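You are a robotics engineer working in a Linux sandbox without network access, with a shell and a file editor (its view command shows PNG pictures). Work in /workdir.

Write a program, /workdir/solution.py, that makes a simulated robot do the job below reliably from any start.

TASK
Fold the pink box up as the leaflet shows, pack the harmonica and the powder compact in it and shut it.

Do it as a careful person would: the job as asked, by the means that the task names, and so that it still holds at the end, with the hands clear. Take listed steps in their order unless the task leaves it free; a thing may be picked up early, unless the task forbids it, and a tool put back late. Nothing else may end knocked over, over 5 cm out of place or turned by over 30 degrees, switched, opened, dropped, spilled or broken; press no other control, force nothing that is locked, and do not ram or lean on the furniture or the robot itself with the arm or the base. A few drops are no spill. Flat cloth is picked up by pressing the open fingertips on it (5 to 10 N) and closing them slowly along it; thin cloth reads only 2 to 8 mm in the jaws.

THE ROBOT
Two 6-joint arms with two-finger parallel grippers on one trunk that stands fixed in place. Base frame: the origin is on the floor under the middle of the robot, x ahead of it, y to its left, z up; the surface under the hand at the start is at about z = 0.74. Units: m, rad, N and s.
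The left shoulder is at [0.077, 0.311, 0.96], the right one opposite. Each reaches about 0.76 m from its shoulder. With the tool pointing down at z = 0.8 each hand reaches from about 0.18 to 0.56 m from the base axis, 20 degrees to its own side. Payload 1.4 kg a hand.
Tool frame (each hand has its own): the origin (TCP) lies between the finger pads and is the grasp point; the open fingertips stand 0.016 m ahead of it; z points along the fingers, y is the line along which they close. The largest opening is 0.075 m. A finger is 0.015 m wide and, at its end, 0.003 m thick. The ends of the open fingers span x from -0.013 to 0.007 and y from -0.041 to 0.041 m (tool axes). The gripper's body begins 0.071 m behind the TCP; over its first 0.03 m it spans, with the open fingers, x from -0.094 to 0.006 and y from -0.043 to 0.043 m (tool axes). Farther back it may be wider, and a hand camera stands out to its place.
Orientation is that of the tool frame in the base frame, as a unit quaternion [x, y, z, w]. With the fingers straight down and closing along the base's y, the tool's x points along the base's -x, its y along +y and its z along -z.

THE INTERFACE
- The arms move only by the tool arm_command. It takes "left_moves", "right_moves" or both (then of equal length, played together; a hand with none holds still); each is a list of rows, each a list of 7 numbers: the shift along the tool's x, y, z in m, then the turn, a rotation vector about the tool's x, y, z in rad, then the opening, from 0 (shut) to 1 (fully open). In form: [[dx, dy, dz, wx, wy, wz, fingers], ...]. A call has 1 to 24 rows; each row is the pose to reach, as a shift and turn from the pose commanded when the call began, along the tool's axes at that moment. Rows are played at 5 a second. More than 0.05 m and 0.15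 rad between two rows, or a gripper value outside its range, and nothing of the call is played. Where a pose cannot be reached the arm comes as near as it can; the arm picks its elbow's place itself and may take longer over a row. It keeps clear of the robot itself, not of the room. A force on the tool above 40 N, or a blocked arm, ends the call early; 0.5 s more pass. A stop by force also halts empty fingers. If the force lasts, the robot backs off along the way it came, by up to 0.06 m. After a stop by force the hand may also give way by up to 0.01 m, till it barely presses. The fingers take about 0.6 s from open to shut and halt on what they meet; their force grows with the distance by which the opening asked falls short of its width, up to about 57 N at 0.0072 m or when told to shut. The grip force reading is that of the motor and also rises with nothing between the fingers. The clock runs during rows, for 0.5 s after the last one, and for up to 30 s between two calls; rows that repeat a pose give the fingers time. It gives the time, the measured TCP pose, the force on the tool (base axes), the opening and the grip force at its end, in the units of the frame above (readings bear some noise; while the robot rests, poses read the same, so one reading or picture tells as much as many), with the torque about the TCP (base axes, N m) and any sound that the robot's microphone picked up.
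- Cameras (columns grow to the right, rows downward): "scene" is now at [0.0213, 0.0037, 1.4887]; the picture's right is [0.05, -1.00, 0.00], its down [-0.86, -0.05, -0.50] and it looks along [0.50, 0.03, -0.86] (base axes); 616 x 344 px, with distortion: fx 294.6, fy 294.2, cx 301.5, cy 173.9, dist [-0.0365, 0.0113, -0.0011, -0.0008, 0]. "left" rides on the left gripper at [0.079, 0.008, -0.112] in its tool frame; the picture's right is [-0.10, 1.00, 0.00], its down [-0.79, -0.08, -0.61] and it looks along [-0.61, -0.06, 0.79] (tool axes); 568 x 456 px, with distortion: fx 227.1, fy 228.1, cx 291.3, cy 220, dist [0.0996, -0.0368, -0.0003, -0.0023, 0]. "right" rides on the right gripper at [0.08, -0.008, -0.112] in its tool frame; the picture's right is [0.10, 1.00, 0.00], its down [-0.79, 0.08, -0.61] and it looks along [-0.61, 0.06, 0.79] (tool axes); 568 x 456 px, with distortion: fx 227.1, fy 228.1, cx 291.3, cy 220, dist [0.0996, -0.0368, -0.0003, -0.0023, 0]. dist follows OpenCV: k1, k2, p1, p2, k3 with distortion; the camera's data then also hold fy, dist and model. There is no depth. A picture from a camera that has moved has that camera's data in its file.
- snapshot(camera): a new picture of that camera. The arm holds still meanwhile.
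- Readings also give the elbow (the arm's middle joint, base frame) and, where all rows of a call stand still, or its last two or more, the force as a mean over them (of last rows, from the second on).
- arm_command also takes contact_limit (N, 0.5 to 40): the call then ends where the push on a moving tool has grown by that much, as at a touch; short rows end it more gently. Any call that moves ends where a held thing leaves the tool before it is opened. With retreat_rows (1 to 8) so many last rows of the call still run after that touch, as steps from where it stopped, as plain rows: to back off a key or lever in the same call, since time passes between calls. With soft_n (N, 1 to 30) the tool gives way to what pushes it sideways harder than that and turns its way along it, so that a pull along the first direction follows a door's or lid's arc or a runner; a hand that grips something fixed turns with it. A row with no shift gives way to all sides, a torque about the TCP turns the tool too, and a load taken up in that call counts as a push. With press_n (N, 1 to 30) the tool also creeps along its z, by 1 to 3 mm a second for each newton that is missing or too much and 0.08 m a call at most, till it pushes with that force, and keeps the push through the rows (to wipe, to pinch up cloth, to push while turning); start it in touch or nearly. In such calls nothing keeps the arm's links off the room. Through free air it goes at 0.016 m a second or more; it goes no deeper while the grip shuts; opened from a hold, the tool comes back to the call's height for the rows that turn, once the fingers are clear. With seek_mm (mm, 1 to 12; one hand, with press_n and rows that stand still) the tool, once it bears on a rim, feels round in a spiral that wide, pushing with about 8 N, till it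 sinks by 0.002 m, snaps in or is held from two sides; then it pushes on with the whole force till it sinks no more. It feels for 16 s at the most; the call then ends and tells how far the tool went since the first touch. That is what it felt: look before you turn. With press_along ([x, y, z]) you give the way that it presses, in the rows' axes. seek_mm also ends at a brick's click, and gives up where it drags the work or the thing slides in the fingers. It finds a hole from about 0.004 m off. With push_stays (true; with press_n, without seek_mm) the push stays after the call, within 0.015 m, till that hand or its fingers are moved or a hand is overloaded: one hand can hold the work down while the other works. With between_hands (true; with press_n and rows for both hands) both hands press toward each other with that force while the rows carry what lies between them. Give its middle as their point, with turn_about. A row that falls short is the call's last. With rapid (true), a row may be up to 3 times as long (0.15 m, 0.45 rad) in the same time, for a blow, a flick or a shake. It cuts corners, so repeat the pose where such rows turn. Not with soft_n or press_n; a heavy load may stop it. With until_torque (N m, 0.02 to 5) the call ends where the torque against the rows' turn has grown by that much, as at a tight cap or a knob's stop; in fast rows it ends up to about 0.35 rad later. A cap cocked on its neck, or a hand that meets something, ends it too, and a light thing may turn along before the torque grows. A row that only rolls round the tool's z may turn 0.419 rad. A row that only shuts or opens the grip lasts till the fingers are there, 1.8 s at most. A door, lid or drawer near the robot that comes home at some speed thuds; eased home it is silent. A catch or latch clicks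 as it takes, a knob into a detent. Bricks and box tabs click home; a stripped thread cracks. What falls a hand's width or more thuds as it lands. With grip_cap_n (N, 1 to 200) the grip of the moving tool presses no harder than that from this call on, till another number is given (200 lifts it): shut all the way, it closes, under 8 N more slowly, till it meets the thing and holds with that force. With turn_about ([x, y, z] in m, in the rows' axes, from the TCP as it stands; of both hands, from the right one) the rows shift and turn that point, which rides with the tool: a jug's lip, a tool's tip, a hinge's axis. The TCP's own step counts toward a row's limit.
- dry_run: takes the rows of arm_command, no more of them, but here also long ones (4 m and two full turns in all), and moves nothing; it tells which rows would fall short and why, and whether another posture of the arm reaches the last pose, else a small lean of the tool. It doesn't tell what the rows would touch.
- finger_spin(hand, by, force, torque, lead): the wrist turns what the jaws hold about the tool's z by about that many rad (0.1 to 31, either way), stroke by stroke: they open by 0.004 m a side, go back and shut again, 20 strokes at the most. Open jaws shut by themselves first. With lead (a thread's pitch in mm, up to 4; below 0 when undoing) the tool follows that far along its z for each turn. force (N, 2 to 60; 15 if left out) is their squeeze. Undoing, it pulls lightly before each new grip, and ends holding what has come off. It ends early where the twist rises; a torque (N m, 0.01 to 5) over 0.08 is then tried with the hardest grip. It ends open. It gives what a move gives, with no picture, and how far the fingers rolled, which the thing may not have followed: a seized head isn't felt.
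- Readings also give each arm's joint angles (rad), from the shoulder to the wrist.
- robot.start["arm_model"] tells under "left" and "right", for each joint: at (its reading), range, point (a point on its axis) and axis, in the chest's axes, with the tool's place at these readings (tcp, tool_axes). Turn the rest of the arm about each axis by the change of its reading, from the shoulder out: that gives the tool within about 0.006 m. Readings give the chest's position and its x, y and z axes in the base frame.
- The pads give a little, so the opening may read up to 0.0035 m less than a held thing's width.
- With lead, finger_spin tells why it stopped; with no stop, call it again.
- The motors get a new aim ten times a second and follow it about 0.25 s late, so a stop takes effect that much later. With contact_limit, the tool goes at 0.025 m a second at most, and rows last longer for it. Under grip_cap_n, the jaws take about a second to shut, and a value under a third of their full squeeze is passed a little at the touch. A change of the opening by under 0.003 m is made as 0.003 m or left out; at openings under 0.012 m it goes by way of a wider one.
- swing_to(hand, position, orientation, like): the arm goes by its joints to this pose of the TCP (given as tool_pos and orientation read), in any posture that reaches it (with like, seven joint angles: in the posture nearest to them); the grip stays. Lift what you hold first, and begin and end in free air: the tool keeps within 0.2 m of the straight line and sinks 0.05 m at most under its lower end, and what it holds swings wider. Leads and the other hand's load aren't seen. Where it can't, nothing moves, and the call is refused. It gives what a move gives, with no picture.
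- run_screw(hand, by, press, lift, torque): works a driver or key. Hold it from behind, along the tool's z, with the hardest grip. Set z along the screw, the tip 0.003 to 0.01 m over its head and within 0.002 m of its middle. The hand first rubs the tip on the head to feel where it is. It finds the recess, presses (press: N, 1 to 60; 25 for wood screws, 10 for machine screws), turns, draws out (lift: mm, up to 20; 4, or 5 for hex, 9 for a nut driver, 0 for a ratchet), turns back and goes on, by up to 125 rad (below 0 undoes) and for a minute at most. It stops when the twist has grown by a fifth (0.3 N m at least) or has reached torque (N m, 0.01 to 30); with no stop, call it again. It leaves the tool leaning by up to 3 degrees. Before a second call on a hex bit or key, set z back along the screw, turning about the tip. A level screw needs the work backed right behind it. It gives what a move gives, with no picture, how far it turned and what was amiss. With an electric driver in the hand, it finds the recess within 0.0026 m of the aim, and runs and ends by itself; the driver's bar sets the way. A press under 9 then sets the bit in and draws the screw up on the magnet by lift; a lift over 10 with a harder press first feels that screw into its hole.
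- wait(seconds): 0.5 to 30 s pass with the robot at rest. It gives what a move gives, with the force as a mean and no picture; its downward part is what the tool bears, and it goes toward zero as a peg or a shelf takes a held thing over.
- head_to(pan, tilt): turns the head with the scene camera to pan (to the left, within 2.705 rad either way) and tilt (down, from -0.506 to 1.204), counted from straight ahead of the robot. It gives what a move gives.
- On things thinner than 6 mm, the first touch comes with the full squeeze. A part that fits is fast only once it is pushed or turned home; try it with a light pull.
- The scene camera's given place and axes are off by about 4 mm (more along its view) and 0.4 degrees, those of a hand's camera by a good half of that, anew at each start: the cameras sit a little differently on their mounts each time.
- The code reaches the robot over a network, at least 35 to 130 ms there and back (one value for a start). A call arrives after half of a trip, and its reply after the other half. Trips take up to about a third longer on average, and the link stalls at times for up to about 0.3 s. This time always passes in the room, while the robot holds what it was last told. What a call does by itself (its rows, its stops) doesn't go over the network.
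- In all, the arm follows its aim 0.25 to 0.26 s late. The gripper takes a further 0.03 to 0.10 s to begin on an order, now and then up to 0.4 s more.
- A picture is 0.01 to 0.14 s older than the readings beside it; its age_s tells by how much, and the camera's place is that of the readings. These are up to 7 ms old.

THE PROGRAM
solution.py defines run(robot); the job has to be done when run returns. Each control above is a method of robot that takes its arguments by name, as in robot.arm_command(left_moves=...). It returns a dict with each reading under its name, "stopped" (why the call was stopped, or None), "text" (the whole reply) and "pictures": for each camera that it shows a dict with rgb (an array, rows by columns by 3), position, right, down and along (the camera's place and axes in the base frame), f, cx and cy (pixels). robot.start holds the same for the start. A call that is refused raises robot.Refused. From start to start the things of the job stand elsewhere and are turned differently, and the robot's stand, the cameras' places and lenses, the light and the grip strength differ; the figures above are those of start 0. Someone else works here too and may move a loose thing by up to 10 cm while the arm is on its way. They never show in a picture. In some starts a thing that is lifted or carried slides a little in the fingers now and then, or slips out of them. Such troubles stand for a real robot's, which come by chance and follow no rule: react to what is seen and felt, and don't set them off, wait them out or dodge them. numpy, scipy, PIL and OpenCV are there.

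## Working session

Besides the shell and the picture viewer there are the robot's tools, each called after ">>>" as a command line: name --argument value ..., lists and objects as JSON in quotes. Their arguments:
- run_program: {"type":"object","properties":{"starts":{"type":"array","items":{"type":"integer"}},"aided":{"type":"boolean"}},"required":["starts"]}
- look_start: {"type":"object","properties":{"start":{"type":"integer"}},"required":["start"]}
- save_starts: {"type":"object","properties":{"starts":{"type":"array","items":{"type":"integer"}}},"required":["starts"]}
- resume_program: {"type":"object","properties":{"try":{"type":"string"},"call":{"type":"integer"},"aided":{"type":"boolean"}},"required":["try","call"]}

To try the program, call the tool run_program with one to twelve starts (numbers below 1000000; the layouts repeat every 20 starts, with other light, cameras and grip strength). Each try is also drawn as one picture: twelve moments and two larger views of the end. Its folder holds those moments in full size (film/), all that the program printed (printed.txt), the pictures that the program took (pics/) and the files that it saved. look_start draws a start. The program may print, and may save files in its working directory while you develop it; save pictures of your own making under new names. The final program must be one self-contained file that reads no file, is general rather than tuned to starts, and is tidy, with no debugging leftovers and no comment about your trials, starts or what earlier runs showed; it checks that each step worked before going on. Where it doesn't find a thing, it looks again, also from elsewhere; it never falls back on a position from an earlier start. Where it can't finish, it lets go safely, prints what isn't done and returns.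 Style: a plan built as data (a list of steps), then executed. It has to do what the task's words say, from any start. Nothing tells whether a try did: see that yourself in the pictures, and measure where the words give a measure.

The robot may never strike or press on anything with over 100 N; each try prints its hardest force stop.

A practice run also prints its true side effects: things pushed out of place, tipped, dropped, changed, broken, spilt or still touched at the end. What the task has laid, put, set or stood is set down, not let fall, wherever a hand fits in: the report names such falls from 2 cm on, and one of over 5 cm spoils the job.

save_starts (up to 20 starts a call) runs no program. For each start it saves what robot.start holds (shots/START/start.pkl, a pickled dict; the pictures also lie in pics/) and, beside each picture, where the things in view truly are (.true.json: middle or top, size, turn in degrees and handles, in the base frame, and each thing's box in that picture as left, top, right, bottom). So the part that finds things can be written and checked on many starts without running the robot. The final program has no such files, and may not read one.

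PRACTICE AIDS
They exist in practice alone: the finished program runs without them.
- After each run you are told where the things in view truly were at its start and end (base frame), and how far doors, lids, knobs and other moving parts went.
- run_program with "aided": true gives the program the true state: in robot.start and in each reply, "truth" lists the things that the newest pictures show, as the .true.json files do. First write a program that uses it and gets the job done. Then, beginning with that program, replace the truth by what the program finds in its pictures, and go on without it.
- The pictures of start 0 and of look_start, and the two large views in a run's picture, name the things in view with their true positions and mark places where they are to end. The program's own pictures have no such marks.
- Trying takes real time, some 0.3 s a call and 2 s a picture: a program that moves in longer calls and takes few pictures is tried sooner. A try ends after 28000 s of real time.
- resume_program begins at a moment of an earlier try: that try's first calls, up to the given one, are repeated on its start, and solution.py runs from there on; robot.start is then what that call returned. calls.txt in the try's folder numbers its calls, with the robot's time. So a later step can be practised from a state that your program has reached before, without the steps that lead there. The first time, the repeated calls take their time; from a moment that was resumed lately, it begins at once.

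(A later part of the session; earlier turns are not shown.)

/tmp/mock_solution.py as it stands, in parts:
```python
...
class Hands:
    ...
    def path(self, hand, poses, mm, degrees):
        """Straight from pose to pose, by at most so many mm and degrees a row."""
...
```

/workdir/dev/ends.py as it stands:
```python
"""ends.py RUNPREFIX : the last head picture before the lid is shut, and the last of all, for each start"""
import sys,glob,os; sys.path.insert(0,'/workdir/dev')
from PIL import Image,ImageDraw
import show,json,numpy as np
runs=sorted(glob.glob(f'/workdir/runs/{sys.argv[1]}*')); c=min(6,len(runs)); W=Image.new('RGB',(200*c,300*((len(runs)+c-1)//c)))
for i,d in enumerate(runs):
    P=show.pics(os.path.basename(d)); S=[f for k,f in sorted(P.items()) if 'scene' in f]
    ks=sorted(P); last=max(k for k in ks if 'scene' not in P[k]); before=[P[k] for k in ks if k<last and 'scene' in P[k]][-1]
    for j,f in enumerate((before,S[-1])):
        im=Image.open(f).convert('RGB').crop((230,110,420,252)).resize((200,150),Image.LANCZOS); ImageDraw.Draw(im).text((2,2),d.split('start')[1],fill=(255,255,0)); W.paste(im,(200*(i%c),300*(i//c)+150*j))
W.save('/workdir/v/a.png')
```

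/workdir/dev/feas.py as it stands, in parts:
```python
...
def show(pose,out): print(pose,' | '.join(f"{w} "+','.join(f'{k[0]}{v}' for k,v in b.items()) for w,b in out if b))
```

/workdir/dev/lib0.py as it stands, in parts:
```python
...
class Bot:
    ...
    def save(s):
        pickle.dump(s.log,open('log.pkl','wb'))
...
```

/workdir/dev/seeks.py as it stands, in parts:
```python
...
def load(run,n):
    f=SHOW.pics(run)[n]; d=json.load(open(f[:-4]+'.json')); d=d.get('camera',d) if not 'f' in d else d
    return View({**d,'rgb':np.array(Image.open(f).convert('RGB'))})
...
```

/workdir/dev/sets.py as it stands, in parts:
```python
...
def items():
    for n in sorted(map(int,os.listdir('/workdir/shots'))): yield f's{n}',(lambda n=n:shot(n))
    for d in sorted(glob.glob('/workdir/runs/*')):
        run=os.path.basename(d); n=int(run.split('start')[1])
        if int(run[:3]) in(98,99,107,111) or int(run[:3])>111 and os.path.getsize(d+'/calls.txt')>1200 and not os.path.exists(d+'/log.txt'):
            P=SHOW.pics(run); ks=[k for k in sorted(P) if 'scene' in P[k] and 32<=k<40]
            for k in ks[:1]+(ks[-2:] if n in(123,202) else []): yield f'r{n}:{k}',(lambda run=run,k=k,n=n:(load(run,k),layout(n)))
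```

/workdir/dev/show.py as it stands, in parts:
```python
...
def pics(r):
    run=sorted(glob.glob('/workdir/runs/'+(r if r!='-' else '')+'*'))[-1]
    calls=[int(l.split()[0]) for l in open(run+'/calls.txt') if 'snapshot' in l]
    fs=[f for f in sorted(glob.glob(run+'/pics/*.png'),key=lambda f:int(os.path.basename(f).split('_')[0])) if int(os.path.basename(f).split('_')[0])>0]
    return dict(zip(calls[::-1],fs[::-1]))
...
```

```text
truly, at the end (base frame, m): pink box middle [0.374, -0.097, 0.741], turned -4.0 degrees; harmonica middle [0.375, -0.069, 0.752], turned 175.0 degrees; pink box inside top [0.374, -0.095, 0.743], turned -4.0 degrees; cedar ring middle [0.335, 0.455, 0.79], turned -81.0 degrees; folded orange t-shirt middle [0.336, 0.46, 0.771], turned -89.0 degrees; cedar block middle [0.295, -0.485, 0.779], turned -73.0 degrees; brush middle [0.37, -0.485, 0.784], turned -88.0 degrees; folded grey shorts middle [0.336, -0.482, 0.763], turned -89.0 degrees; folded red t-shirt middle [0.335, 0.452, 0.75], turned -91.0 degrees; folded black shorts middle [0.323, -0.492, 0.747], turned -91.0 degrees; pink box wall top middle [0.368, -0.17, 0.8], turned to 91.2 degrees (shut 90.0, open 0.0); pink box left front ear middle [0.316, -0.166, 0.771], turned to 89.6 degrees (shut 90.0, open 0.0); pink box front wall middle [0.368, -0.173, 0.771], turned to 89.5 degrees (shut 90.0, open 0.0); pink box inner wall middle [0.369, -0.166, 0.771], turned to 88.1 degrees (shut 90.0, open 0.0); pink box lid flap middle [0.369, -0.162, 0.775], turned to 87.5 degrees (shut 90.0, open 0.0); pink box lid middle [0.374, -0.09, 0.8], turned to 92.4 degrees (shut 90.0, open 0.0)
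truly, parts that move: pink box wall top turns from 90 (shut) to 0 (open) degrees: -0 at the start, -0.4 to 97.6 on the way, 91.2 at the end; pink box inner wall turns from 90 (shut) to 0 (open) degrees: -0 at the start, -0 to 106.6 on the way, 88.1 at the end; pink box front wall turns from 90 (shut) to 0 (open) degrees: -0 at the start, -0.6 to 90.5 on the way, 89.5 at the end; pink box left front ear turns from 90 (shut) to 0 (open) degrees: -0 at the start, -41.7 to 162.2 on the way, 89.6 at the end; pink box right front ear turns from 90 (shut) to 0 (open) degrees: -0 at the start, -30.1 to 158.8 on the way, 89.9 at the end; pink box left side turns from 90 (shut) to 0 (open) degrees: -0 at the start, -0 to 153.1 on the way, 89.7 at the end; pink box right side turns from 90 (shut) to 0 (open) degrees: -0 at the start, -0 to 149.7 on the way, 89.7 at the end; pink box lid flap turns from 90 (shut) to 0 (open) degrees: 0 at the start, 0 to 141.6 on the way, 87.5 at the end
The box is folded, packed and shut.

start 613: the program ran to its end; ended at 794 s after 471 calls; force stops 1, the hardest at 40 N; side effects: none; picture: runs/122_start613/film.png
truly, at the start (base frame, m): pink box middle [0.373, -0.082, 0.741], turned 12.0 degrees; harmonica middle [0.581, 0.203, 0.749], turned 152.0 degrees; pink box inside top [0.373, -0.08, 0.743], turned 12.0 degrees; powder compact middle [0.572, -0.249, 0.748], turned -73.0 degrees; cedar ring middle [0.335, 0.455, 0.79], turned -81.0 degrees; folded orange t-shirt middle [0.336, 0.46, 0.771], turned -89.0 degrees; folded red t-shirt middle [0.335, 0.452, 0.75], turned -91.0 degrees; cedar block middle [0.295, -0.485, 0.779], turned -73.0 degrees; brush middle [0.37, -0.485, 0.784], turned -88.0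 degrees; folded grey shorts middle [0.336, -0.482, 0.763], turned -89.0 degrees; folded black shorts middle [0.323, -0.492, 0.747], turned -91.0 degrees; blue shorts middle [0.571, 0.43, 0.775], its own corners (two of the hem, then the upper outer ends) [[0.522, 0.446, 0.745], [0.564, 0.33, 0.745], [0.605, 0.378, 0.745], [0.602, 0.423, 0.745]], the middle of its top edge [0.665, 0.459, 0.749], 26% lying open; tub middle [0.567, 0.43, 0.777], turned -90.0 degrees; pink box lid flap middle [0.309, 0.215, 0.741], turned to 0.0 degrees (shut 90.0, open 0.0); pink box left front ear middle [0.286, -0.205, 0.741], turned to -0.0 degrees (shut 90.0, open 0.0); pink box inner wall middle [0.409, -0.249, 0.741], turned to -0.0 degrees (shut 90.0, open 0.0)
truly, at the end (base frame, m): pink box middle [0.37, -0.098, 0.741], turned -5.0 degrees; harmonica middle [0.368, -0.067, 0.752], turned 174.0 degrees; powder compact middle [0.365, -0.124, 0.751], turned 53.0 degrees; cedar ring middle [0.335, 0.455, 0.79], turned -81.0 degrees; cedar block middle [0.295, -0.485, 0.779], turned -73.0 degrees; folded orange t-shirt middle [0.336, 0.46, 0.771], turned -89.0 degrees; brush middle [0.37, -0.485, 0.784], turned -88.0 degrees; folded grey shorts middle [0.336, -0.482, 0.763], turned -89.0 degrees; folded red t-shirt middle [0.335, 0.452, 0.75], turned -91.0 degrees; folded black shorts middle [0.323, -0.492, 0.747], turned -91.0 degrees; pink box wall top middle [0.364, -0.172, 0.801], turned to 83.7 degrees (shut 90.0, open 0.0); pink box left front ear middle [0.312, -0.167, 0.771], turned to 89.6 degrees (shut 90.0, open 0.0); pink box front wall middle [0.363, -0.175, 0.771], turned to 89.6 degrees (shut 90.0, open 0.0); pink box inner wall middle [0.364, -0.168, 0.772],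 turned to 95.6 degrees (shut 90.0, open 0.0); pink box lid flap middle [0.364, -0.163, 0.776], turned to 87.9 degrees (shut 90.0, open 0.0); pink box lid middle [0.371, -0.091, 0.801], turned to 91.9 degrees (shut 90.0, open 0.0)
truly, parts that move: pink box lid flap turns from 90 (shut) to 0 (open) degrees: 0 at the start, 0 to 144 on the way, 87.9 at the end; pink box left front ear turns from 90 (shut) to 0 (open) degrees: -0 at the start, -37.2 to 162.1 on the way, 89.6 at the end; pink box inner wall turns from 90 (shut) to 0 (open) degrees: -0 at the start, -0 to 105.9 on the way, 95.6 at the end; pink box wall top turns from 90 (shut) to 0 (open) degrees: -0 at the start, -0.6 to 97.7 on the way, 83.7 at the end; pink box front wall turns from 90 (shut) to 0 (open) degrees: -0 at the start, -1.2 to 90.5 on the way, 89.6 at the end; pink box back wall turns from 90 (shut) to 0 (open) degrees: -0 at the start, -1.2 to 90.5 on the way, 87.9 at the end; pink box lid turns from 90 (shut) to 0 (open) degrees: 0 at the start, -2.8 to 92.2 on the way, 91.9 at the end; pink box right back ear turns from 90 (shut) to 0 (open) degrees: 0 at the start, -37.7 to 172 on the way, 89.5 at the end
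Trouble while trying to roll the inner wall in: the right arm's move ended early: stopped in row 4 (left hand): the force on the tool passed its limit at 40 N (the readings are from after the stop); the commanded pose is now the measured one
The box is folded, packed and shut.

start 615: the program ran to its end; ended at 799 s after 450 calls; force stops 0; side effects: none; picture: runs/122_start615/film.png
truly, at the start (base frame, m): pink box middle [0.346, 0.005, 0.741], turned 11.0 degrees; harmonica middle [0.534, 0.226, 0.749], turned -171.0 degrees; pink box inside top [0.346, 0.007, 0.743], turned 11.0 degrees; powder compact middle [0.552, -0.183, 0.748], turned -84.0 degrees; cedar ring middle [0.285, 0.455, 0.79], turned -81.0 degrees; brush middle [0.32, -0.485, 0.784], turned -88.0 degrees; folded orange t-shirt middle [0.286, 0.46, 0.771], turned -89.0 degrees; cedar block middle [0.245, -0.485, 0.779], turned -73.0 degrees; folded red t-shirt middle [0.285, 0.452, 0.75], turned -91.0 degrees; folded grey shorts middle [0.286, -0.482, 0.763], turned -89.0 degrees; folded black shorts middle [0.273, -0.492, 0.747], turned -91.0 degrees; green t-shirt middle [0.52, -0.451, 0.776], its own corners (two of the hem, then the upper outer ends) [[0.441, -0.455, 0.745], [0.513, -0.447, 0.745], [0.569, -0.549, 0.745], [0.465, -0.374, 0.745]], the middle of its top edge [0.604, -0.474, 0.749], 21% lying open; pink box lid flap middle [0.287, 0.303, 0.741], turned to 0.0 degrees (shut 90.0, open 0.0); white tray middle [0.517, -0.46, 0.765], turned -90.0 degrees; blue shorts middle [0.521, 0.43, 0.775], its own corners (two of the hem, then the upper outer ends) [[0.472, 0.446, 0.745], [0.514, 0.33, 0.745], [0.555, 0.378, 0.745], [0.552, 0.423, 0.745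]], the middle of its top edge [0.615, 0.459, 0.749], 26% lying open; tub middle [0.517, 0.43, 0.777], turned -90.0 degrees
truly, at the end (base frame, m): pink box middle [0.376, -0.102, 0.741], turned -4.0 degrees; harmonica middle [0.372, -0.07, 0.752], turned 176.0 degrees; cedar ring middle [0.285, 0.455, 0.79], turned -81.0 degrees; folded orange t-shirt middle [0.286, 0.46, 0.771], turned -89.0 degrees; brush middle [0.32, -0.485, 0.784], turned -88.0 degrees; cedar block middle [0.245, -0.485, 0.779], turned -73.0 degrees; folded red t-shirt middle [0.285, 0.452, 0.75], turned -91.0 degrees; folded grey shorts middle [0.286, -0.482, 0.763], turned -89.0 degrees; pink box wall top middle [0.371, -0.175, 0.8], turned to 91.7 degrees (shut 90.0, open 0.0); folded black shorts middle [0.273, -0.492, 0.747], turned -91.0 degrees; pink box left front ear middle [0.319, -0.171, 0.771], turned to 89.6 degrees (shut 90.0, open 0.0); pink box front wall middle [0.371, -0.179, 0.771], turned to 89.5 degrees (shut 90.0, open 0.0); pink box inner wall middle [0.371, -0.172, 0.771], turned to 87.6 degrees (shut 90.0, open 0.0); pink box lid flap middle [0.371, -0.167, 0.775], turned to 87.4 degrees (shut 90.0, open 0.0); blue shorts middle [0.521, 0.43, 0.775], its own corners (two of the hem, then the upper outer ends) [[0.472, 0.446, 0.745], [0.514, 0.33, 0.745], [0.555, 0.378, 0.745], [0.552, 0.423, 0.745]], the middle of its top edge [0.615, 0.459, 0.749], 26% lying open; green t-shirt middle [0.52, -0.451, 0.776], its own corners (two of the hem, then the upper outer ends) [[0.441, -0.455, 0.745], [0.513, -0.447, 0.745], [0.569, -0.549, 0.745], [0.465, -0.374, 0.745]], the middle of its top edge [0.604, -0.474, 0.749], 21% lying open
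truly, parts that move: pink box lid flap turns from 90 (shut) to 0 (open) degrees: 0 at the start, 0 to 143.7 on the way, 87.4 at the end; pink box inner wall turns from 90 (shut) to 0 (open) degrees: -0 at the start, -0 to 100.9 on the way, 87.6 at the end; pink box lid turns from 90 (shut) to 0 (open) degrees: 0 at the start, -3.6 to 93.8 on the way, 92.5 at the end; pink box right lid wing turns from 90 (shut) to 0 (open) degrees: 0 at the start, 0 to 172 on the way, 98.2 at the end; pink box left lid wing turns from 90 (shut) to 0 (open) degrees: 0 at the start, 0 to 172 on the way, 91.7 at the end; pink box back wall turns from 90 (shut) to 0 (open) degrees: -0 at the start, -0.9 to 90.5 on the way, 87.9 at the end; pink box right back ear turns from 90 (shut) to 0 (open) degrees: 0 at the start, -32.2 to 172.1 on the way, 89.5 at the end; pink box left back ear turns from 90 (shut) to 0 (open) degrees: 0 at the start, -36.2 to 172.1 on the way, 90.4 at the end
The box is folded, packed and shut.

start 616: the program ran to its end; ended at 759 s after 432 calls; force stops 0; side effects: none; picture: runs/122_start616/film.png
truly, at the start (base frame, m): pink box middle [0.419, 0.035, 0.741], turned -14.0 degrees; harmonica middle [0.587, 0.359, 0.749], turned -105.0 degrees; pink box inside top [0.42, 0.037, 0.743], turned -14.0 degrees; powder compact middle [0.61, -0.089, 0.748], turned -106.0 degrees; cedar ring middle [0.335, 0.605, 0.79], turned -81.0 degrees; pink box left front ear middle [0.286, -0.037, 0.741], turned to -0.0 degrees (shut 90.0, open 0.0); folded orange t-shirt middle [0.336, 0.61, 0.771], turned -89.0 degrees; pink box wall top middle [0.385, -0.1, 0.741], turned to -0.0 degrees (shut 90.0, open 0.0); pink box inner wall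 middle [0.377, -0.131, 0.741], turned to -0.0 degrees (shut 90.0, open 0.0); pink box front wall middle [0.393, -0.068, 0.741], turned to -0.0 degrees (shut 90.0, open 0.0); folded red t-shirt middle [0.335, 0.602, 0.75], turned -91.0 degrees; pink box left side middle [0.311, 0.062, 0.741], turned to -0.0 degrees (shut 90.0, open 0.0); cedar block middle [0.295, -0.335, 0.779], turned -73.0 degrees; folded grey shorts middle [0.336, -0.332, 0.763], turned -89.0 degrees; brush middle [0.37, -0.335, 0.784], turned -88.0 degrees; pink box right front ear middle [0.502, -0.092, 0.741], turned to -0.0 degrees (shut 90.0, open 0.0)
truly, at the end (base frame, m): pink box middle [0.374, 0.015, 0.741], turned -4.0 degrees; harmonica middle [0.382, 0.045, 0.752], turned 176.0 degrees; pink box inside top [0.374, 0.017, 0.743], turned -4.0 degrees; powder compact middle [0.372, -0.007, 0.751], turned -19.0 degrees; cedar block middle [0.295, -0.335, 0.779], turned -73.0 degrees; brush middle [0.37, -0.335, 0.784], turned -88.0 degrees; folded grey shorts middle [0.336, -0.332, 0.763], turned -89.0 degrees; folded black shorts middle [0.323, -0.342, 0.747], turned -91.0 degrees; cedar ring middle [0.335, 0.605, 0.79], turned -81.0 degrees; folded orange t-shirt middle [0.336, 0.61, 0.771], turned -89.0 degrees; pink box left back ear middle [0.327, 0.092, 0.771], turned to 89.9 degrees (shut 90.0, open 0.0); folded red t-shirt middle [0.335, 0.602, 0.75], turned -91.0 degrees; green t-shirt middle [0.57, -0.301, 0.776], its own corners (two of the hem, then the upper outer ends) [[0.491, -0.305, 0.745], [0.563, -0.297, 0.745], [0.619, -0.399, 0.745], [0.515, -0.224, 0.745]], the middle of its top edge [0.654, -0.324, 0.749], 21% lying open; pink box back wall middle [0.379, 0.093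, 0.771], turned to 87.9 degrees (shut 90.0, open 0.0); pink box wall top middle [0.369, -0.058, 0.801], turned to 82.5 degrees (shut 90.0, open 0.0); white tray middle [0.567, -0.31, 0.765], turned -90.0 degrees
truly, parts that move: pink box left front ear turns from 90 (shut) to 0 (open) degrees: -0 at the start, -35.1 to 162.8 on the way, 89.6 at the end; pink box wall top turns from 90 (shut) to 0 (open) degrees: -0 at the start, -0.5 to 96.5 on the way, 82.5 at the end; pink box inner wall turns from 90 (shut) to 0 (open) degrees: -0 at the start, -0 to 99.9 on the way, 96.7 at the end; pink box front wall turns from 90 (shut) to 0 (open) degrees: -0 at the start, -1.1 to 90.6 on the way, 89.6 at the end; pink box left side turns from 90 (shut) to 0 (open) degrees: -0 at the start, -0 to 151.2 on the way, 89.7 at the end; pink box right front ear turns from 90 (shut) to 0 (open) degrees: -0 at the start, -26.6 to 158.4 on the way, 89.9 at the end; pink box left lid wing turns from 90 (shut) to 0 (open) degrees: 0 at the start, 0 to 172 on the way, 91.8 at the end; pink box lid flap turns from 90 (shut) to 0 (open) degrees: 0 at the start, 0 to 141.8 on the way, 87.1 at the end
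The box is folded, packed and shut.
```

```bash
cd /workdir && cmp solution.py dev/clean_122.py && echo same && wc -l solution.py && OMP_NUM_THREADS=1 python dev/ends.py 122 && cp v/a.png v/ends122.png && ls -la v/ends122.png
```

```text
same
1822 solution.py
-rw-r--r-- 1 agent agent 940638 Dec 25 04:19 v/ends122.png
```

View /workdir/v/ends122.png

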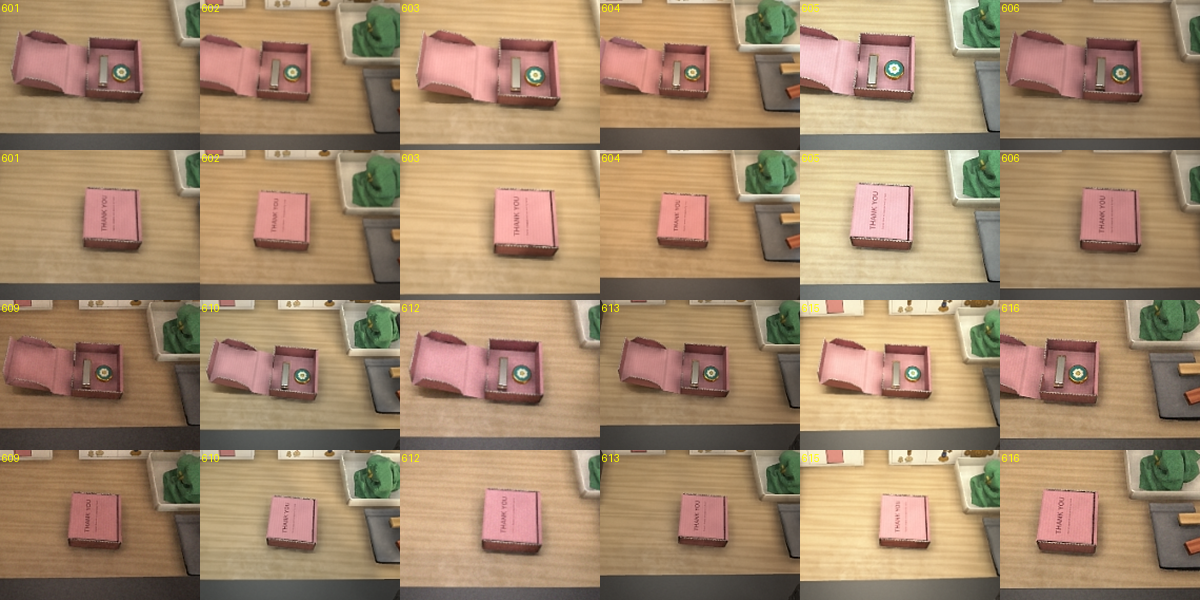

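```bash
cd /workdir && cat dev/ends.py && cat dev/nudge.py && ls
```

```text
"""ends.py RUNPREFIX : the last head picture before the lid is shut, and the last of all, for each start"""
import sys,glob,os; sys.path.insert(0,'/workdir/dev')
from PIL import Image,ImageDraw
import show,json,numpy as np
runs=sorted(glob.glob(f'/workdir/runs/{sys.argv[1]}*')); c=min(6,len(runs)); W=Image.new('RGB',(200*c,300*((len(runs)+c-1)//c)))
for i,d in enumerate(runs):
    P=show.pics(os.path.basename(d)); S=[f for k,f in sorted(P.items()) if 'scene' in f]
    ks=sorted(P); last=max(k for k in ks if 'scene' not in P[k]); before=[P[k] for k in ks if k<last and 'scene' in P[k]][-1]
    for j,f in enumerate((before,S[-1])):
        im=Image.open(f).convert('RGB').crop((230,110,420,252)).resize((200,150),Image.LANCZOS); ImageDraw.Draw(im).text((2,2),d.split('start')[1],fill=(255,255,0)); W.paste(im,(200*(i%c),300*(i//c)+150*j))
W.save('/workdir/v/a.png')
"""nudge.py RUNPREFIX... : difference of the first and last head pictures with parked arms"""
import sys,glob,os,json; sys.path.insert(0,'/workdir/dev')
from PIL import Image,ImageDraw
import show,numpy as np,cv2
runs=sum((sorted(glob.glob(f'/workdir/runs/{a}*')) for a in sys.argv[1:]),[]); T=[]
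for d in runs:
    S=[(k,f) for k,f in sorted(show.pics(os.path.basename(d)).items()) if 'scene' in f and k>=32]
    al=lambda f:np.array((lambda j:j.get('camera',j) if 'along' not in j else j)(json.load(open(f[:-4]+'.json')))['along'])
    a=S[0][1]; b=[f for k,f in S if np.linalg.norm(al(f)-al(a))<.01][-1]
    A,B=[cv2.GaussianBlur(np.array(Image.open(f).convert('RGB')).astype(np.float32),(0,0),.8) for f in(a,b)]
    D=np.abs(A-B).max(2); im=(A*.45); im[D>22]=(255,255,0)
    im=Image.fromarray(im.astype(np.uint8)).crop((110,40,500,250)).resize((260,140),Image.LANCZOS); ImageDraw.Draw(im).text((2,2),d.split('start')[1],fill=(0,255,255)); T.append(im)
c=6; W=Image.new('RGB',(260*c,140*((len(T)+c-1)//c)))
for i,im in enumerate(T): W.paste(im,(260*(i%c),140*(i//c)))
W.save('/workdir/v/a.png')
dev
pics
runs
shots
solution.py
src
start0
v
```

```bash
cd /workdir && OMP_NUM_THREADS=1 python dev/nudge.py 122 && cp v/a.png v/nudge122.png && ls runs | tail -14 && for d in runs/122*; do echo "== $d"; cat $d/printed.txt | tail -8; done
```

```text
121_start518
121_start519
122_start601
122_start602
122_start603
122_start604
122_start605
122_start606
122_start609
122_start610
122_start612
122_start613
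122_start615
122_start616
== runs/122_start601
The box is folded, packed and shut.
== runs/122_start602
The box is folded, packed and shut.
== runs/122_start603
Trouble while trying to fold the far wing: the left arm's move ended early: stopped in row 7 (left hand): the arm was blocked; the commanded pose is now the measured one
The box is folded, packed and shut.
== runs/122_start604
The box is folded, packed and shut.
== runs/122_start605
The box is folded, packed and shut.
== runs/122_start606
The box is folded, packed and shut.
== runs/122_start609
The box is folded, packed and shut.
== runs/122_start610
Trouble while trying to lift the inner wall's edge: the right arm's move ended early: stopped in row 8 (right hand): the force on the tool passed its limit at 40 N (the readings are from after the stop); the commanded pose is now the measured one
Trouble while trying to fold the near wing: the left arm's move ended early: stopped in row 3 (left hand): the force on the tool passed its limit at 40 N (the readings are from after the stop); the commanded pose is now the measured one
The box is folded, packed and shut.
== runs/122_start612
The box is folded, packed and shut.
== runs/122_start613
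Trouble while trying to roll the inner wall in: the right arm's move ended early: stopped in row 4 (left hand): the force on the tool passed its limit at 40 N (the readings are from after the stop); the commanded pose is now the measured one
The box is folded, packed and shut.
== runs/122_start615
The box is folded, packed and shut.
== runs/122_start616
The box is folded, packed and shut.
```

View /workdir/v/nudge122.png

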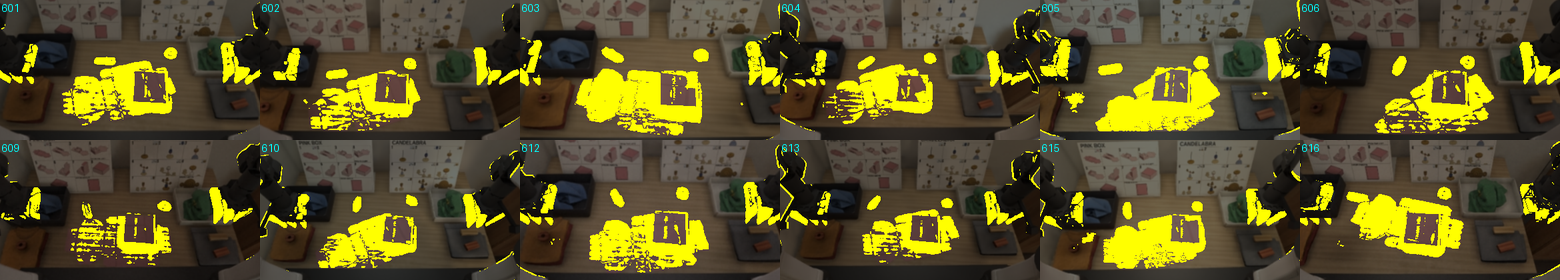

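```bash
cd /workdir; echo ------; cat src/k_plan.py; ls runs/122_start605 runs/122_start605/film
```

```text
------


# ---------------------------------------------------------------- the plan

@dataclass(frozen=True, eq=False)
class Step:
    """A function with its arguments, and the step by which the other hand holds the box meanwhile."""
    goal: str
    work: object
    arguments: tuple = ()
    hold: object = None


PIN_INNER = Step("pin the inner wall", pin, ("right", ON_INNER_WALL, 17))
PIN_FRONT = Step("pin the front wall", pin, ("right", ON_FRONT_WALL, 22))
PIN_LID = Step("pin the lid", pin, ("left", ON_LID, 22))
HOLD_SIDE = Step("hold the far side", hold_side, ("left",))
HOLD_FRONT = Step("hold the front wall", hold_front, ("right",))

PLAN = [
    Step("find the box", find_box),
    Step("calibrate the left arm", calibrate, ("left",)),
    Step("calibrate the right arm", calibrate, ("right",)),
    Step("make room for the blank", make_room, ((0.370, 0.002, 23), (0, 0.5, -100))),
    Step("slide the blank into reach", drag, (10,)),
    Step("fold the near side up", fold_lying, ("left", Crease("side-", 40, U), PRESS_SIDE), PIN_INNER),
    Step("fold the far side up", fold_lying, ("left", Crease("side+", 45, U), PRESS_SIDE), PIN_INNER),
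    Step("keep the blank in reach", drag, (14,)),
    Step("lift the inner wall's edge", lift_edge, ("right", Crease("inner", -20, V))),
    Step("fold the far front ear in", fold_ear, ("right", "front ear+", 1, -0.25), PIN_LID),
    Step("fold the near front ear in", fold_ear, ("right", "front ear-", 1, -0.2), PIN_LID),
    Step("fold the near back ear in", flatten_ear, ("left", "back ear-"), PIN_FRONT),
    Step("fold the far back ear in", flatten_ear, ("left", "back ear+"), PIN_FRONT),
    Step("fold the front wall up", raise_front, ("right",), HOLD_SIDE),
    Step("roll the inner wall in", roll_in, ("right",), HOLD_SIDE),
    Step("press the tabs home", seat_tabs, ("right",), HOLD_SIDE),
    Step("make room for the lid", make_room, ((0.372, -0.09, -5), (0, 0.77, 0))),
    Step("fold the near wing", fold_lying, ("left", Crease("wing-", 226, U), PRESS_WING), HOLD_FRONT),
    Step("fold the far wing", fold_lying, ("left", Crease("wing+", 226, U), PRESS_WING), HOLD_FRONT),
    Step("fold the flap", fold_lying, ("left", Crease("flap", -40, V), PRESS_FLAP), HOLD_FRONT),
    Step("raise the back wall and the lid", raise_lid, ("left",), HOLD_FRONT),
    Step("pack the harmonica", pack, (HARMONICA,)),
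    Step("pack the powder compact", pack, (COMPACT,)),
    Step("shut the lid", shut_lid, ("left",), HOLD_FRONT),
]
ATTEMPTS = 4


def free_hands(job):
    """Lays down what is held and takes both hands off the box, the working one first."""
    put_back(job)
    holder = job.hold.arguments[0] if job.hold else "left"
    job.hold = None
    for hand in (OTHER[holder], holder):
        let_go(job, hand)


def carry_out(job, step):
    """Takes the hold that a step asks for, unless the other hand has it already, and does the step."""
    if step.hold is not job.hold or step.hold is None:
        free_hands(job)
        if step.hold:
            step.hold.work(job, *step.hold.arguments)
            job.hold = step.hold
    step.work(job, *step.arguments)


def take_stock(job, step):
    """After trouble: frees the hands, sees anew how the box lies and brings a blank that has strayed back."""
    free_hands(job)
    for hand in HANDS:
        job.hands.aim_afresh(hand)
    find_box(job)
    for argument in step.arguments:
        if isinstance(argument, Crease):
            job.measure(argument.name)
    if job.work_place is not None and job.angle("front") < 10:
        drag(job, 14)


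def achieve(job, step):
    for attempt in range(ATTEMPTS):
        try:
            if attempt:
                take_stock(job, step)
            carry_out(job, step)
            return True
        except (Trouble, job.robot.Refused) as trouble:
            print(f"Trouble while trying to {step.goal}: {trouble}")
    return False


def withdraw(job):
    for _ in range(ATTEMPTS):
        try:
            return free_hands(job)
        except (Trouble, job.robot.Refused) as trouble:
            print(f"Trouble while letting go: {trouble}")


def run(robot):
    job, steps = Job(robot), list(PLAN)
    while steps and achieve(job, steps[0]):
        steps.pop(0)
    withdraw(job)
    print("Not done: " + "; ".join(step.goal for step in steps) if steps else "The box is folded, packed and shut.")
runs/122_start605:
calls.txt
film
film.png
pics
printed.txt
solution.py

runs/122_start605/film:
00_0s.png
01_42s.png
02_81s.png
03_123s.png
04_198s.png
05_309s.png
06_442s.png
07_478s.png
08_592s.png
09_641s.png
10_699s.png
11_751s.png
```

```bash
cd /workdir && cat > dev/pair.py <<'EOF'
"""pair.py RUN... : first and last head pictures with parked arms, side by side"""
import sys,glob,os,json; sys.path.insert(0,'/workdir/dev')
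from PIL import Image,ImageDraw
import show,numpy as np
runs=sys.argv[1:]; W=Image.new('RGB',(2*780,420*len(runs)))
for i,d in enumerate(runs):
    S=[(k,f) for k,f in sorted(show.pics(d).items()) if 'scene' in f and k>=32]
    al=lambda f:np.array((lambda j:j.get('camera',j) if 'along' not in j else j)(json.load(open(f[:-4]+'.json')))['along'])
    a=S[0][1]; b=[f for k,f in S if np.linalg.norm(al(f)-al(a))<.01][-1]
    for j,f in enumerate((a,b)):
        im=Image.open(f).convert('RGB').crop((110,40,500,250)).resize((780,420),Image.LANCZOS); ImageDraw.Draw(im).text((2,2),d+' '+os.path.basename(f),fill=(0,255,255)); W.paste(im,(780*j,420*i))
W.save('/workdir/v/pair.png')
EOF
python dev/pair.py 122_start605 122_start615
```

```text
(no output)
```

View /workdir/v/pair.png

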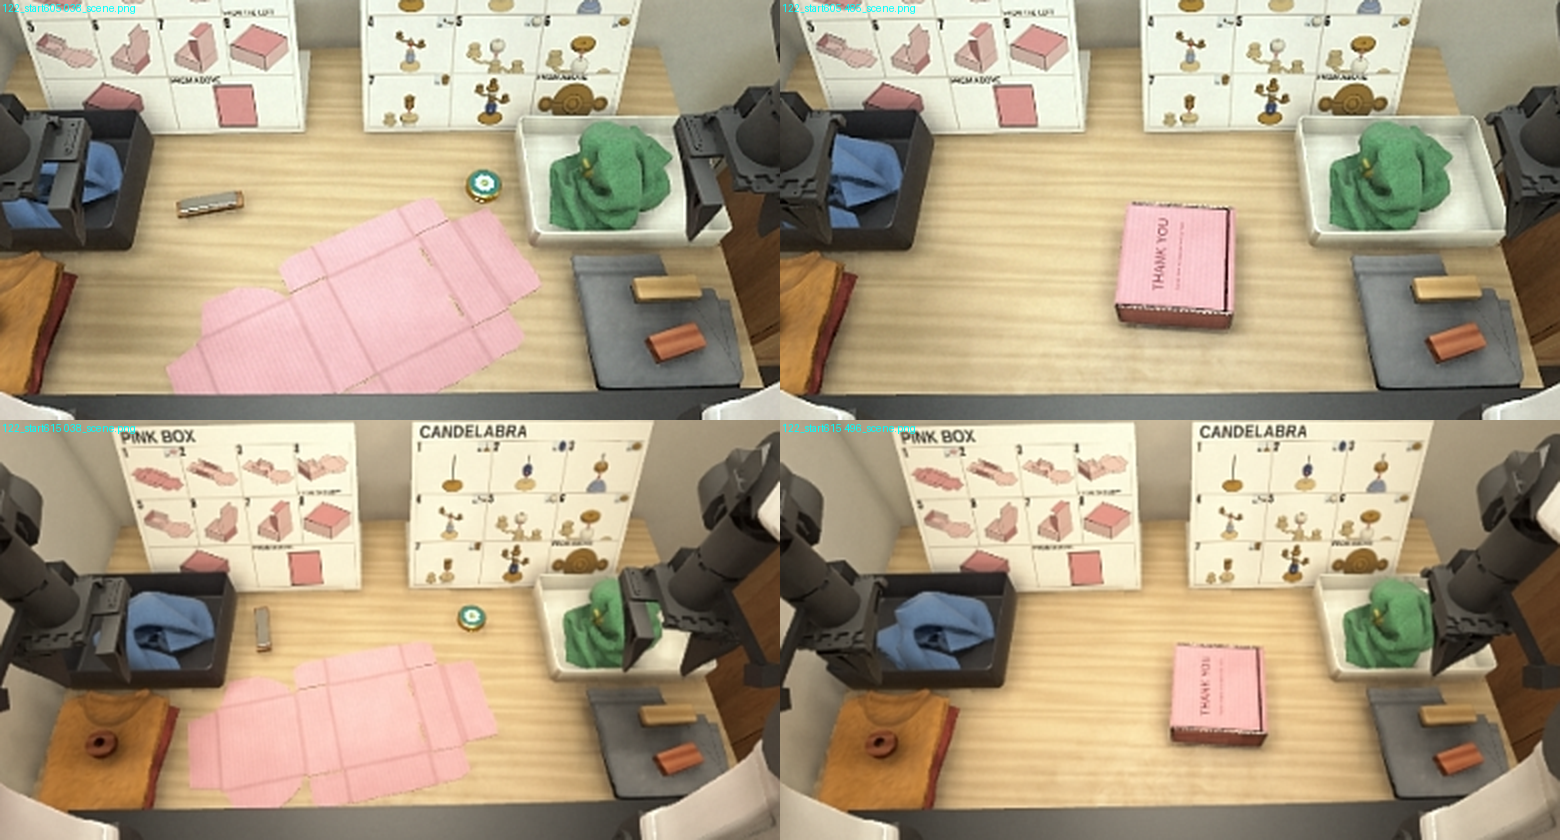

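```bash
cd /workdir && ls -la v | head -60; ls dev; cat src/i_lid.py
```

```text
total 15588
drwxr-xr-x 2 agent agent    4096 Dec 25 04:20 .
drwxr-xr-x 9 agent agent    4096 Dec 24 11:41 ..
-rw-r--r-- 1 agent agent 1842388 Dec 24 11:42 14.png
-rw-r--r-- 1 agent agent 1886334 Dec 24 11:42 17.png
-rw-r--r-- 1 agent agent  552921 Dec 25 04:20 a.png
-rw-r--r-- 1 agent agent 3102098 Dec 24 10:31 all0.png
-rw-r--r-- 1 agent agent 2958100 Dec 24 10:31 all1.png
-rw-r--r-- 1 agent agent  810482 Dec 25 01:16 ends111.png
-rw-r--r-- 1 agent agent  949976 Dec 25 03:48 ends121.png
-rw-r--r-- 1 agent agent  940638 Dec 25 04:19 ends122.png
-rw-r--r-- 1 agent agent  898905 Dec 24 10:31 leaf.png
-rw-r--r-- 1 agent agent  552921 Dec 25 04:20 nudge122.png
-rw-r--r-- 1 agent agent 1444015 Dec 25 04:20 pair.png
ang.py
cam.py
clean_099.py
clean_107.py
clean_111.py
clean_112.py
clean_120.py
clean_121.py
clean_122.py
clear.py
col.py
detect.py
detect2.py
detect3.py
detect4.py
drop.py
e1.py
e10.py
e11.py
e12.py
e13.py
e14.py
e2.py
e3.py
e4.py
e5.py
e6.py
e7.py
e8.py
e9.py
ed.py
ends.py
feas.py
fit0.py
fitcol.py
kin.py
lg.sh
lib0.py
lib1.py
lib2.py
load.py
mc.py
mc.sh
mk.sh
mock.py
mock_on.sh
nudge.py
off.py
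p.sh
pair.py
pk.sh
redo.py
seeks.py
sets.py
show.py
wrap.py
x1.py
x2.py
x3.py
x4.py
x5.py
y1.py
y2.py


# ---------------------------------------------------------------- the lid

def front_grip(gap=0.0, press=0.0):
    """Astride the double front wall; the push bears on the floor of the box."""
    return Pose((30, -33, 28), frame(-UP, V), gap, (0, 40, TIP), -press * UP)


def hold_front(job, hand):
    """Pinches the double front wall and presses the box onto the table."""
    around = front_grip(gap=50)
    job.hands.travel(hand, around.shifted(120 * UP))
    job.hands.move(hand, around.shifted(60 * UP))
    job.check(hand)
    job.hands.move(hand, around, mm=14)
    job.hands.move(hand, front_grip(), rest=2)
    if not 6 < job.hands.gap(hand) < 13:
        raise Trouble("the jaws missed the front wall")
    if not is_at(job, job.work_place, 12):
        slide_held(job, hand)
    job.hands.move(hand, job.hands.pose(hand, front_grip().point, job.hands.goal[hand]).but(push=-18 * UP))


def slide_held(job, hand):
    """Slides the box to its work place by the wall that a hand holds."""
    grip = job.hands.pose(hand, front_grip().point).but(gap=0)
    job.hands.move(hand, grip, carried(grip, *way_to(job, job.work_place)), mm=10, degrees=2.5, rest=1)
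    job.belief.reset(PART["box"], job.work_place, (0.01, 0.01, 0.08))
    if not job.look("scene", 16):
        raise Trouble("the box did not follow the hand")


def raise_lid(job, hand):
    """Lifts the back wall and the lid by a wing, which turns between the lightly shut jaws."""
    def grip(back, gap=0.0, lift=0.0):
        angles = {**job.belief.angles(), "back": back, "lid": 0.03 * back, "wing-": 97 - 0.15 * back}
        slant = np.radians(1.05 * back)
        pose = on_panel(angles, "wing-", (-115, 205), (np.cos(slant), -np.sin(slant)), 1, gap)
        return pose.but(push=lift * leaning(-V, 165 - back))

    job.hands.travel(hand, grip(0, 40).shifted(80 * UP))
    job.hands.move(hand, grip(0, 40).shifted(35 * UP))
    job.check(hand)
    job.hands.move(hand, grip(0, 40), mm=14)
    job.hands.move(hand, grip(0), rest=4, grip_cap_n=16)
    job.hands.move(hand, *[grip(back, 0, 2.5) for back in range(0, 65, 16)], mm=14, rest=1)
    held = job.hands.gap(hand) > 0.8
    job.hands.move(hand, grip(50, 0, 1), grip(32), mm=14)
    job.hands.move(hand, grip(32, 30), back_off(grip(32, 30), 70), mm=14, grip_cap_n=200)
    if not held:
        raise Trouble("the wing slipped from the jaws")
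    job.expect("back", 18, 4)
    job.hands.park(hand)
    job.check("scene")


def on_lid(back, lid, lean, ahead=0.0, down=0.0):
    """The shut fingertips on the lid's outer face, pushing toward the front and down."""
    R, t = panel_poses({**dict.fromkeys(CREASES, 0), "back": back, "lid": lid})["lid"]
    return Pose(R @ (15, 246, -1.5) + t, frame(leaning(-V, lean), V), 0, push=-ahead * V - down * UP)


def tip_lid(job, hand):
    """Pushes the back wall upright and the lid over, till the wings are about to go in."""
    def at_edge(back, lean, clear=0.0):
        R, t = panel_poses({**dict.fromkeys(CREASES, 0), "back": back})["lid"]
        return Pose(R @ (15, 282 + clear, 0) + t, frame(leaning(-V, lean), V), 0, (0, -10, TIP - 22))

    back = job.angle("back")
    job.hands.travel(hand, at_edge(back, 22, 35).shifted(80 * UP))
    job.hands.move(hand, at_edge(back, 22, 0).shifted(35 * V), at_edge(back, 30), mm=14)
    job.hands.move(hand, at_edge(back + 12, 38), at_edge(45, 48), mm=14)
    job.hands.move(hand, on_lid(60, 3, 55, 0.8, -0.5), on_lid(75, 4, 55, 1.2, -0.3), on_lid(90, 9, 55, 1.6, 0),
                   on_lid(90, 20, 52, 1.8, 0.3), on_lid(90, 28, 50, 1.6, 0.5), mm=14, rest=1)


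def brace(lean, gap, height, ahead=1.3):
    """The outer fingertip against the front wall, the inner one clear of it."""
    return Pose((30, -78, height), frame(leaning(V, lean), V), gap, (0, -gap / 2, TIP), ahead * V)


def lower_lid(job, hand):
    """Lowers the lid while the other hand braces the box and tucks the flap in, and presses it home."""
    hands, helper, braced = job.hands, OTHER[hand], brace(55, 27, 47)
    hands.move(helper, brace(0, 10, 28).but(gap=0))
    hands.move(helper, brace(0, 10, 28), brace(0, 22, 34), brace(10, 27, 45), braced, mm=6, degrees=5)
    halfway = on_lid(90, 50, 48, 1.6, 2)
    hands.move(hand, on_lid(90, 37, 50, 2.1, 1.6), halfway, mm=6, rest=1)
    sag = hands.pose(hand).at - halfway.at
    slid = (hands.pose(helper, braced.point).at - braced.at) * V

    def lowered(lid, lean, ahead, down):
        pose = on_lid(90, lid, lean, ahead, down)
        return pose.but(at=pose.at + slid - sag * UP)

    tuck = Pose(slid + (25, -55, 90), braced.axes, 0, push=1.5 * V)
    hands.move(hand, lowered(56, 47, 1.2, 2.2), mm=6)
    hands.move(helper, back_off(braced, 44), tuck.shifted(-50 * V), mm=10)
    hands.move(hand, lowered(64, 46, 1.1, 2.4), mm=6, rest=1)
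    hands.move(helper, tuck, mm=5, rest=1)
    hands.move(hand, lowered(69, 45, 1.3, 2.7), mm=5)
    hands.move(helper, tuck.but(at=tuck.at - (0, 3, 14)), mm=5)
    hands.move(hand, lowered(76, 44, 1.5, 3), mm=5, rest=1)
    hands.move(helper, tuck.shifted((0, -55, 0)))
    hands.move(hand, lowered(88, 40, 1.5, 4), mm=5, rest=1)
    hands.move(hand, on_lid(90, 90, 40, 2, 12), rest=2)
    hands.move(hand, on_lid(90, 90, 40), on_lid(90, 90, 40).shifted(60 * UP), mm=8)


def shut_lid(job, hand):
    """Shuts the lid, takes the hands away and looks whether it stays shut."""
    tip_lid(job, hand)
    lower_lid(job, hand)
    job.hold = None
    for arm in (OTHER[hand], hand):
        job.hands.park(arm)
    for name, angle, sigma in (("back", 88, 2), ("lid", 88, 8), ("flap", 88, 1)):
        job.expect(name, angle, sigma)
    job.belief.loosen(PART["box"], (0.01, 0.017, 0.07))
    if not (job.look("scene", 16) and job.angle("lid") > 80 and job.shows("lid", 70)):
        for name, angle in (("back", 20), ("lid", 20), ("flap", 70)):
            job.expect(name, angle, 8)
        raise Trouble("the lid does not stay shut")
```

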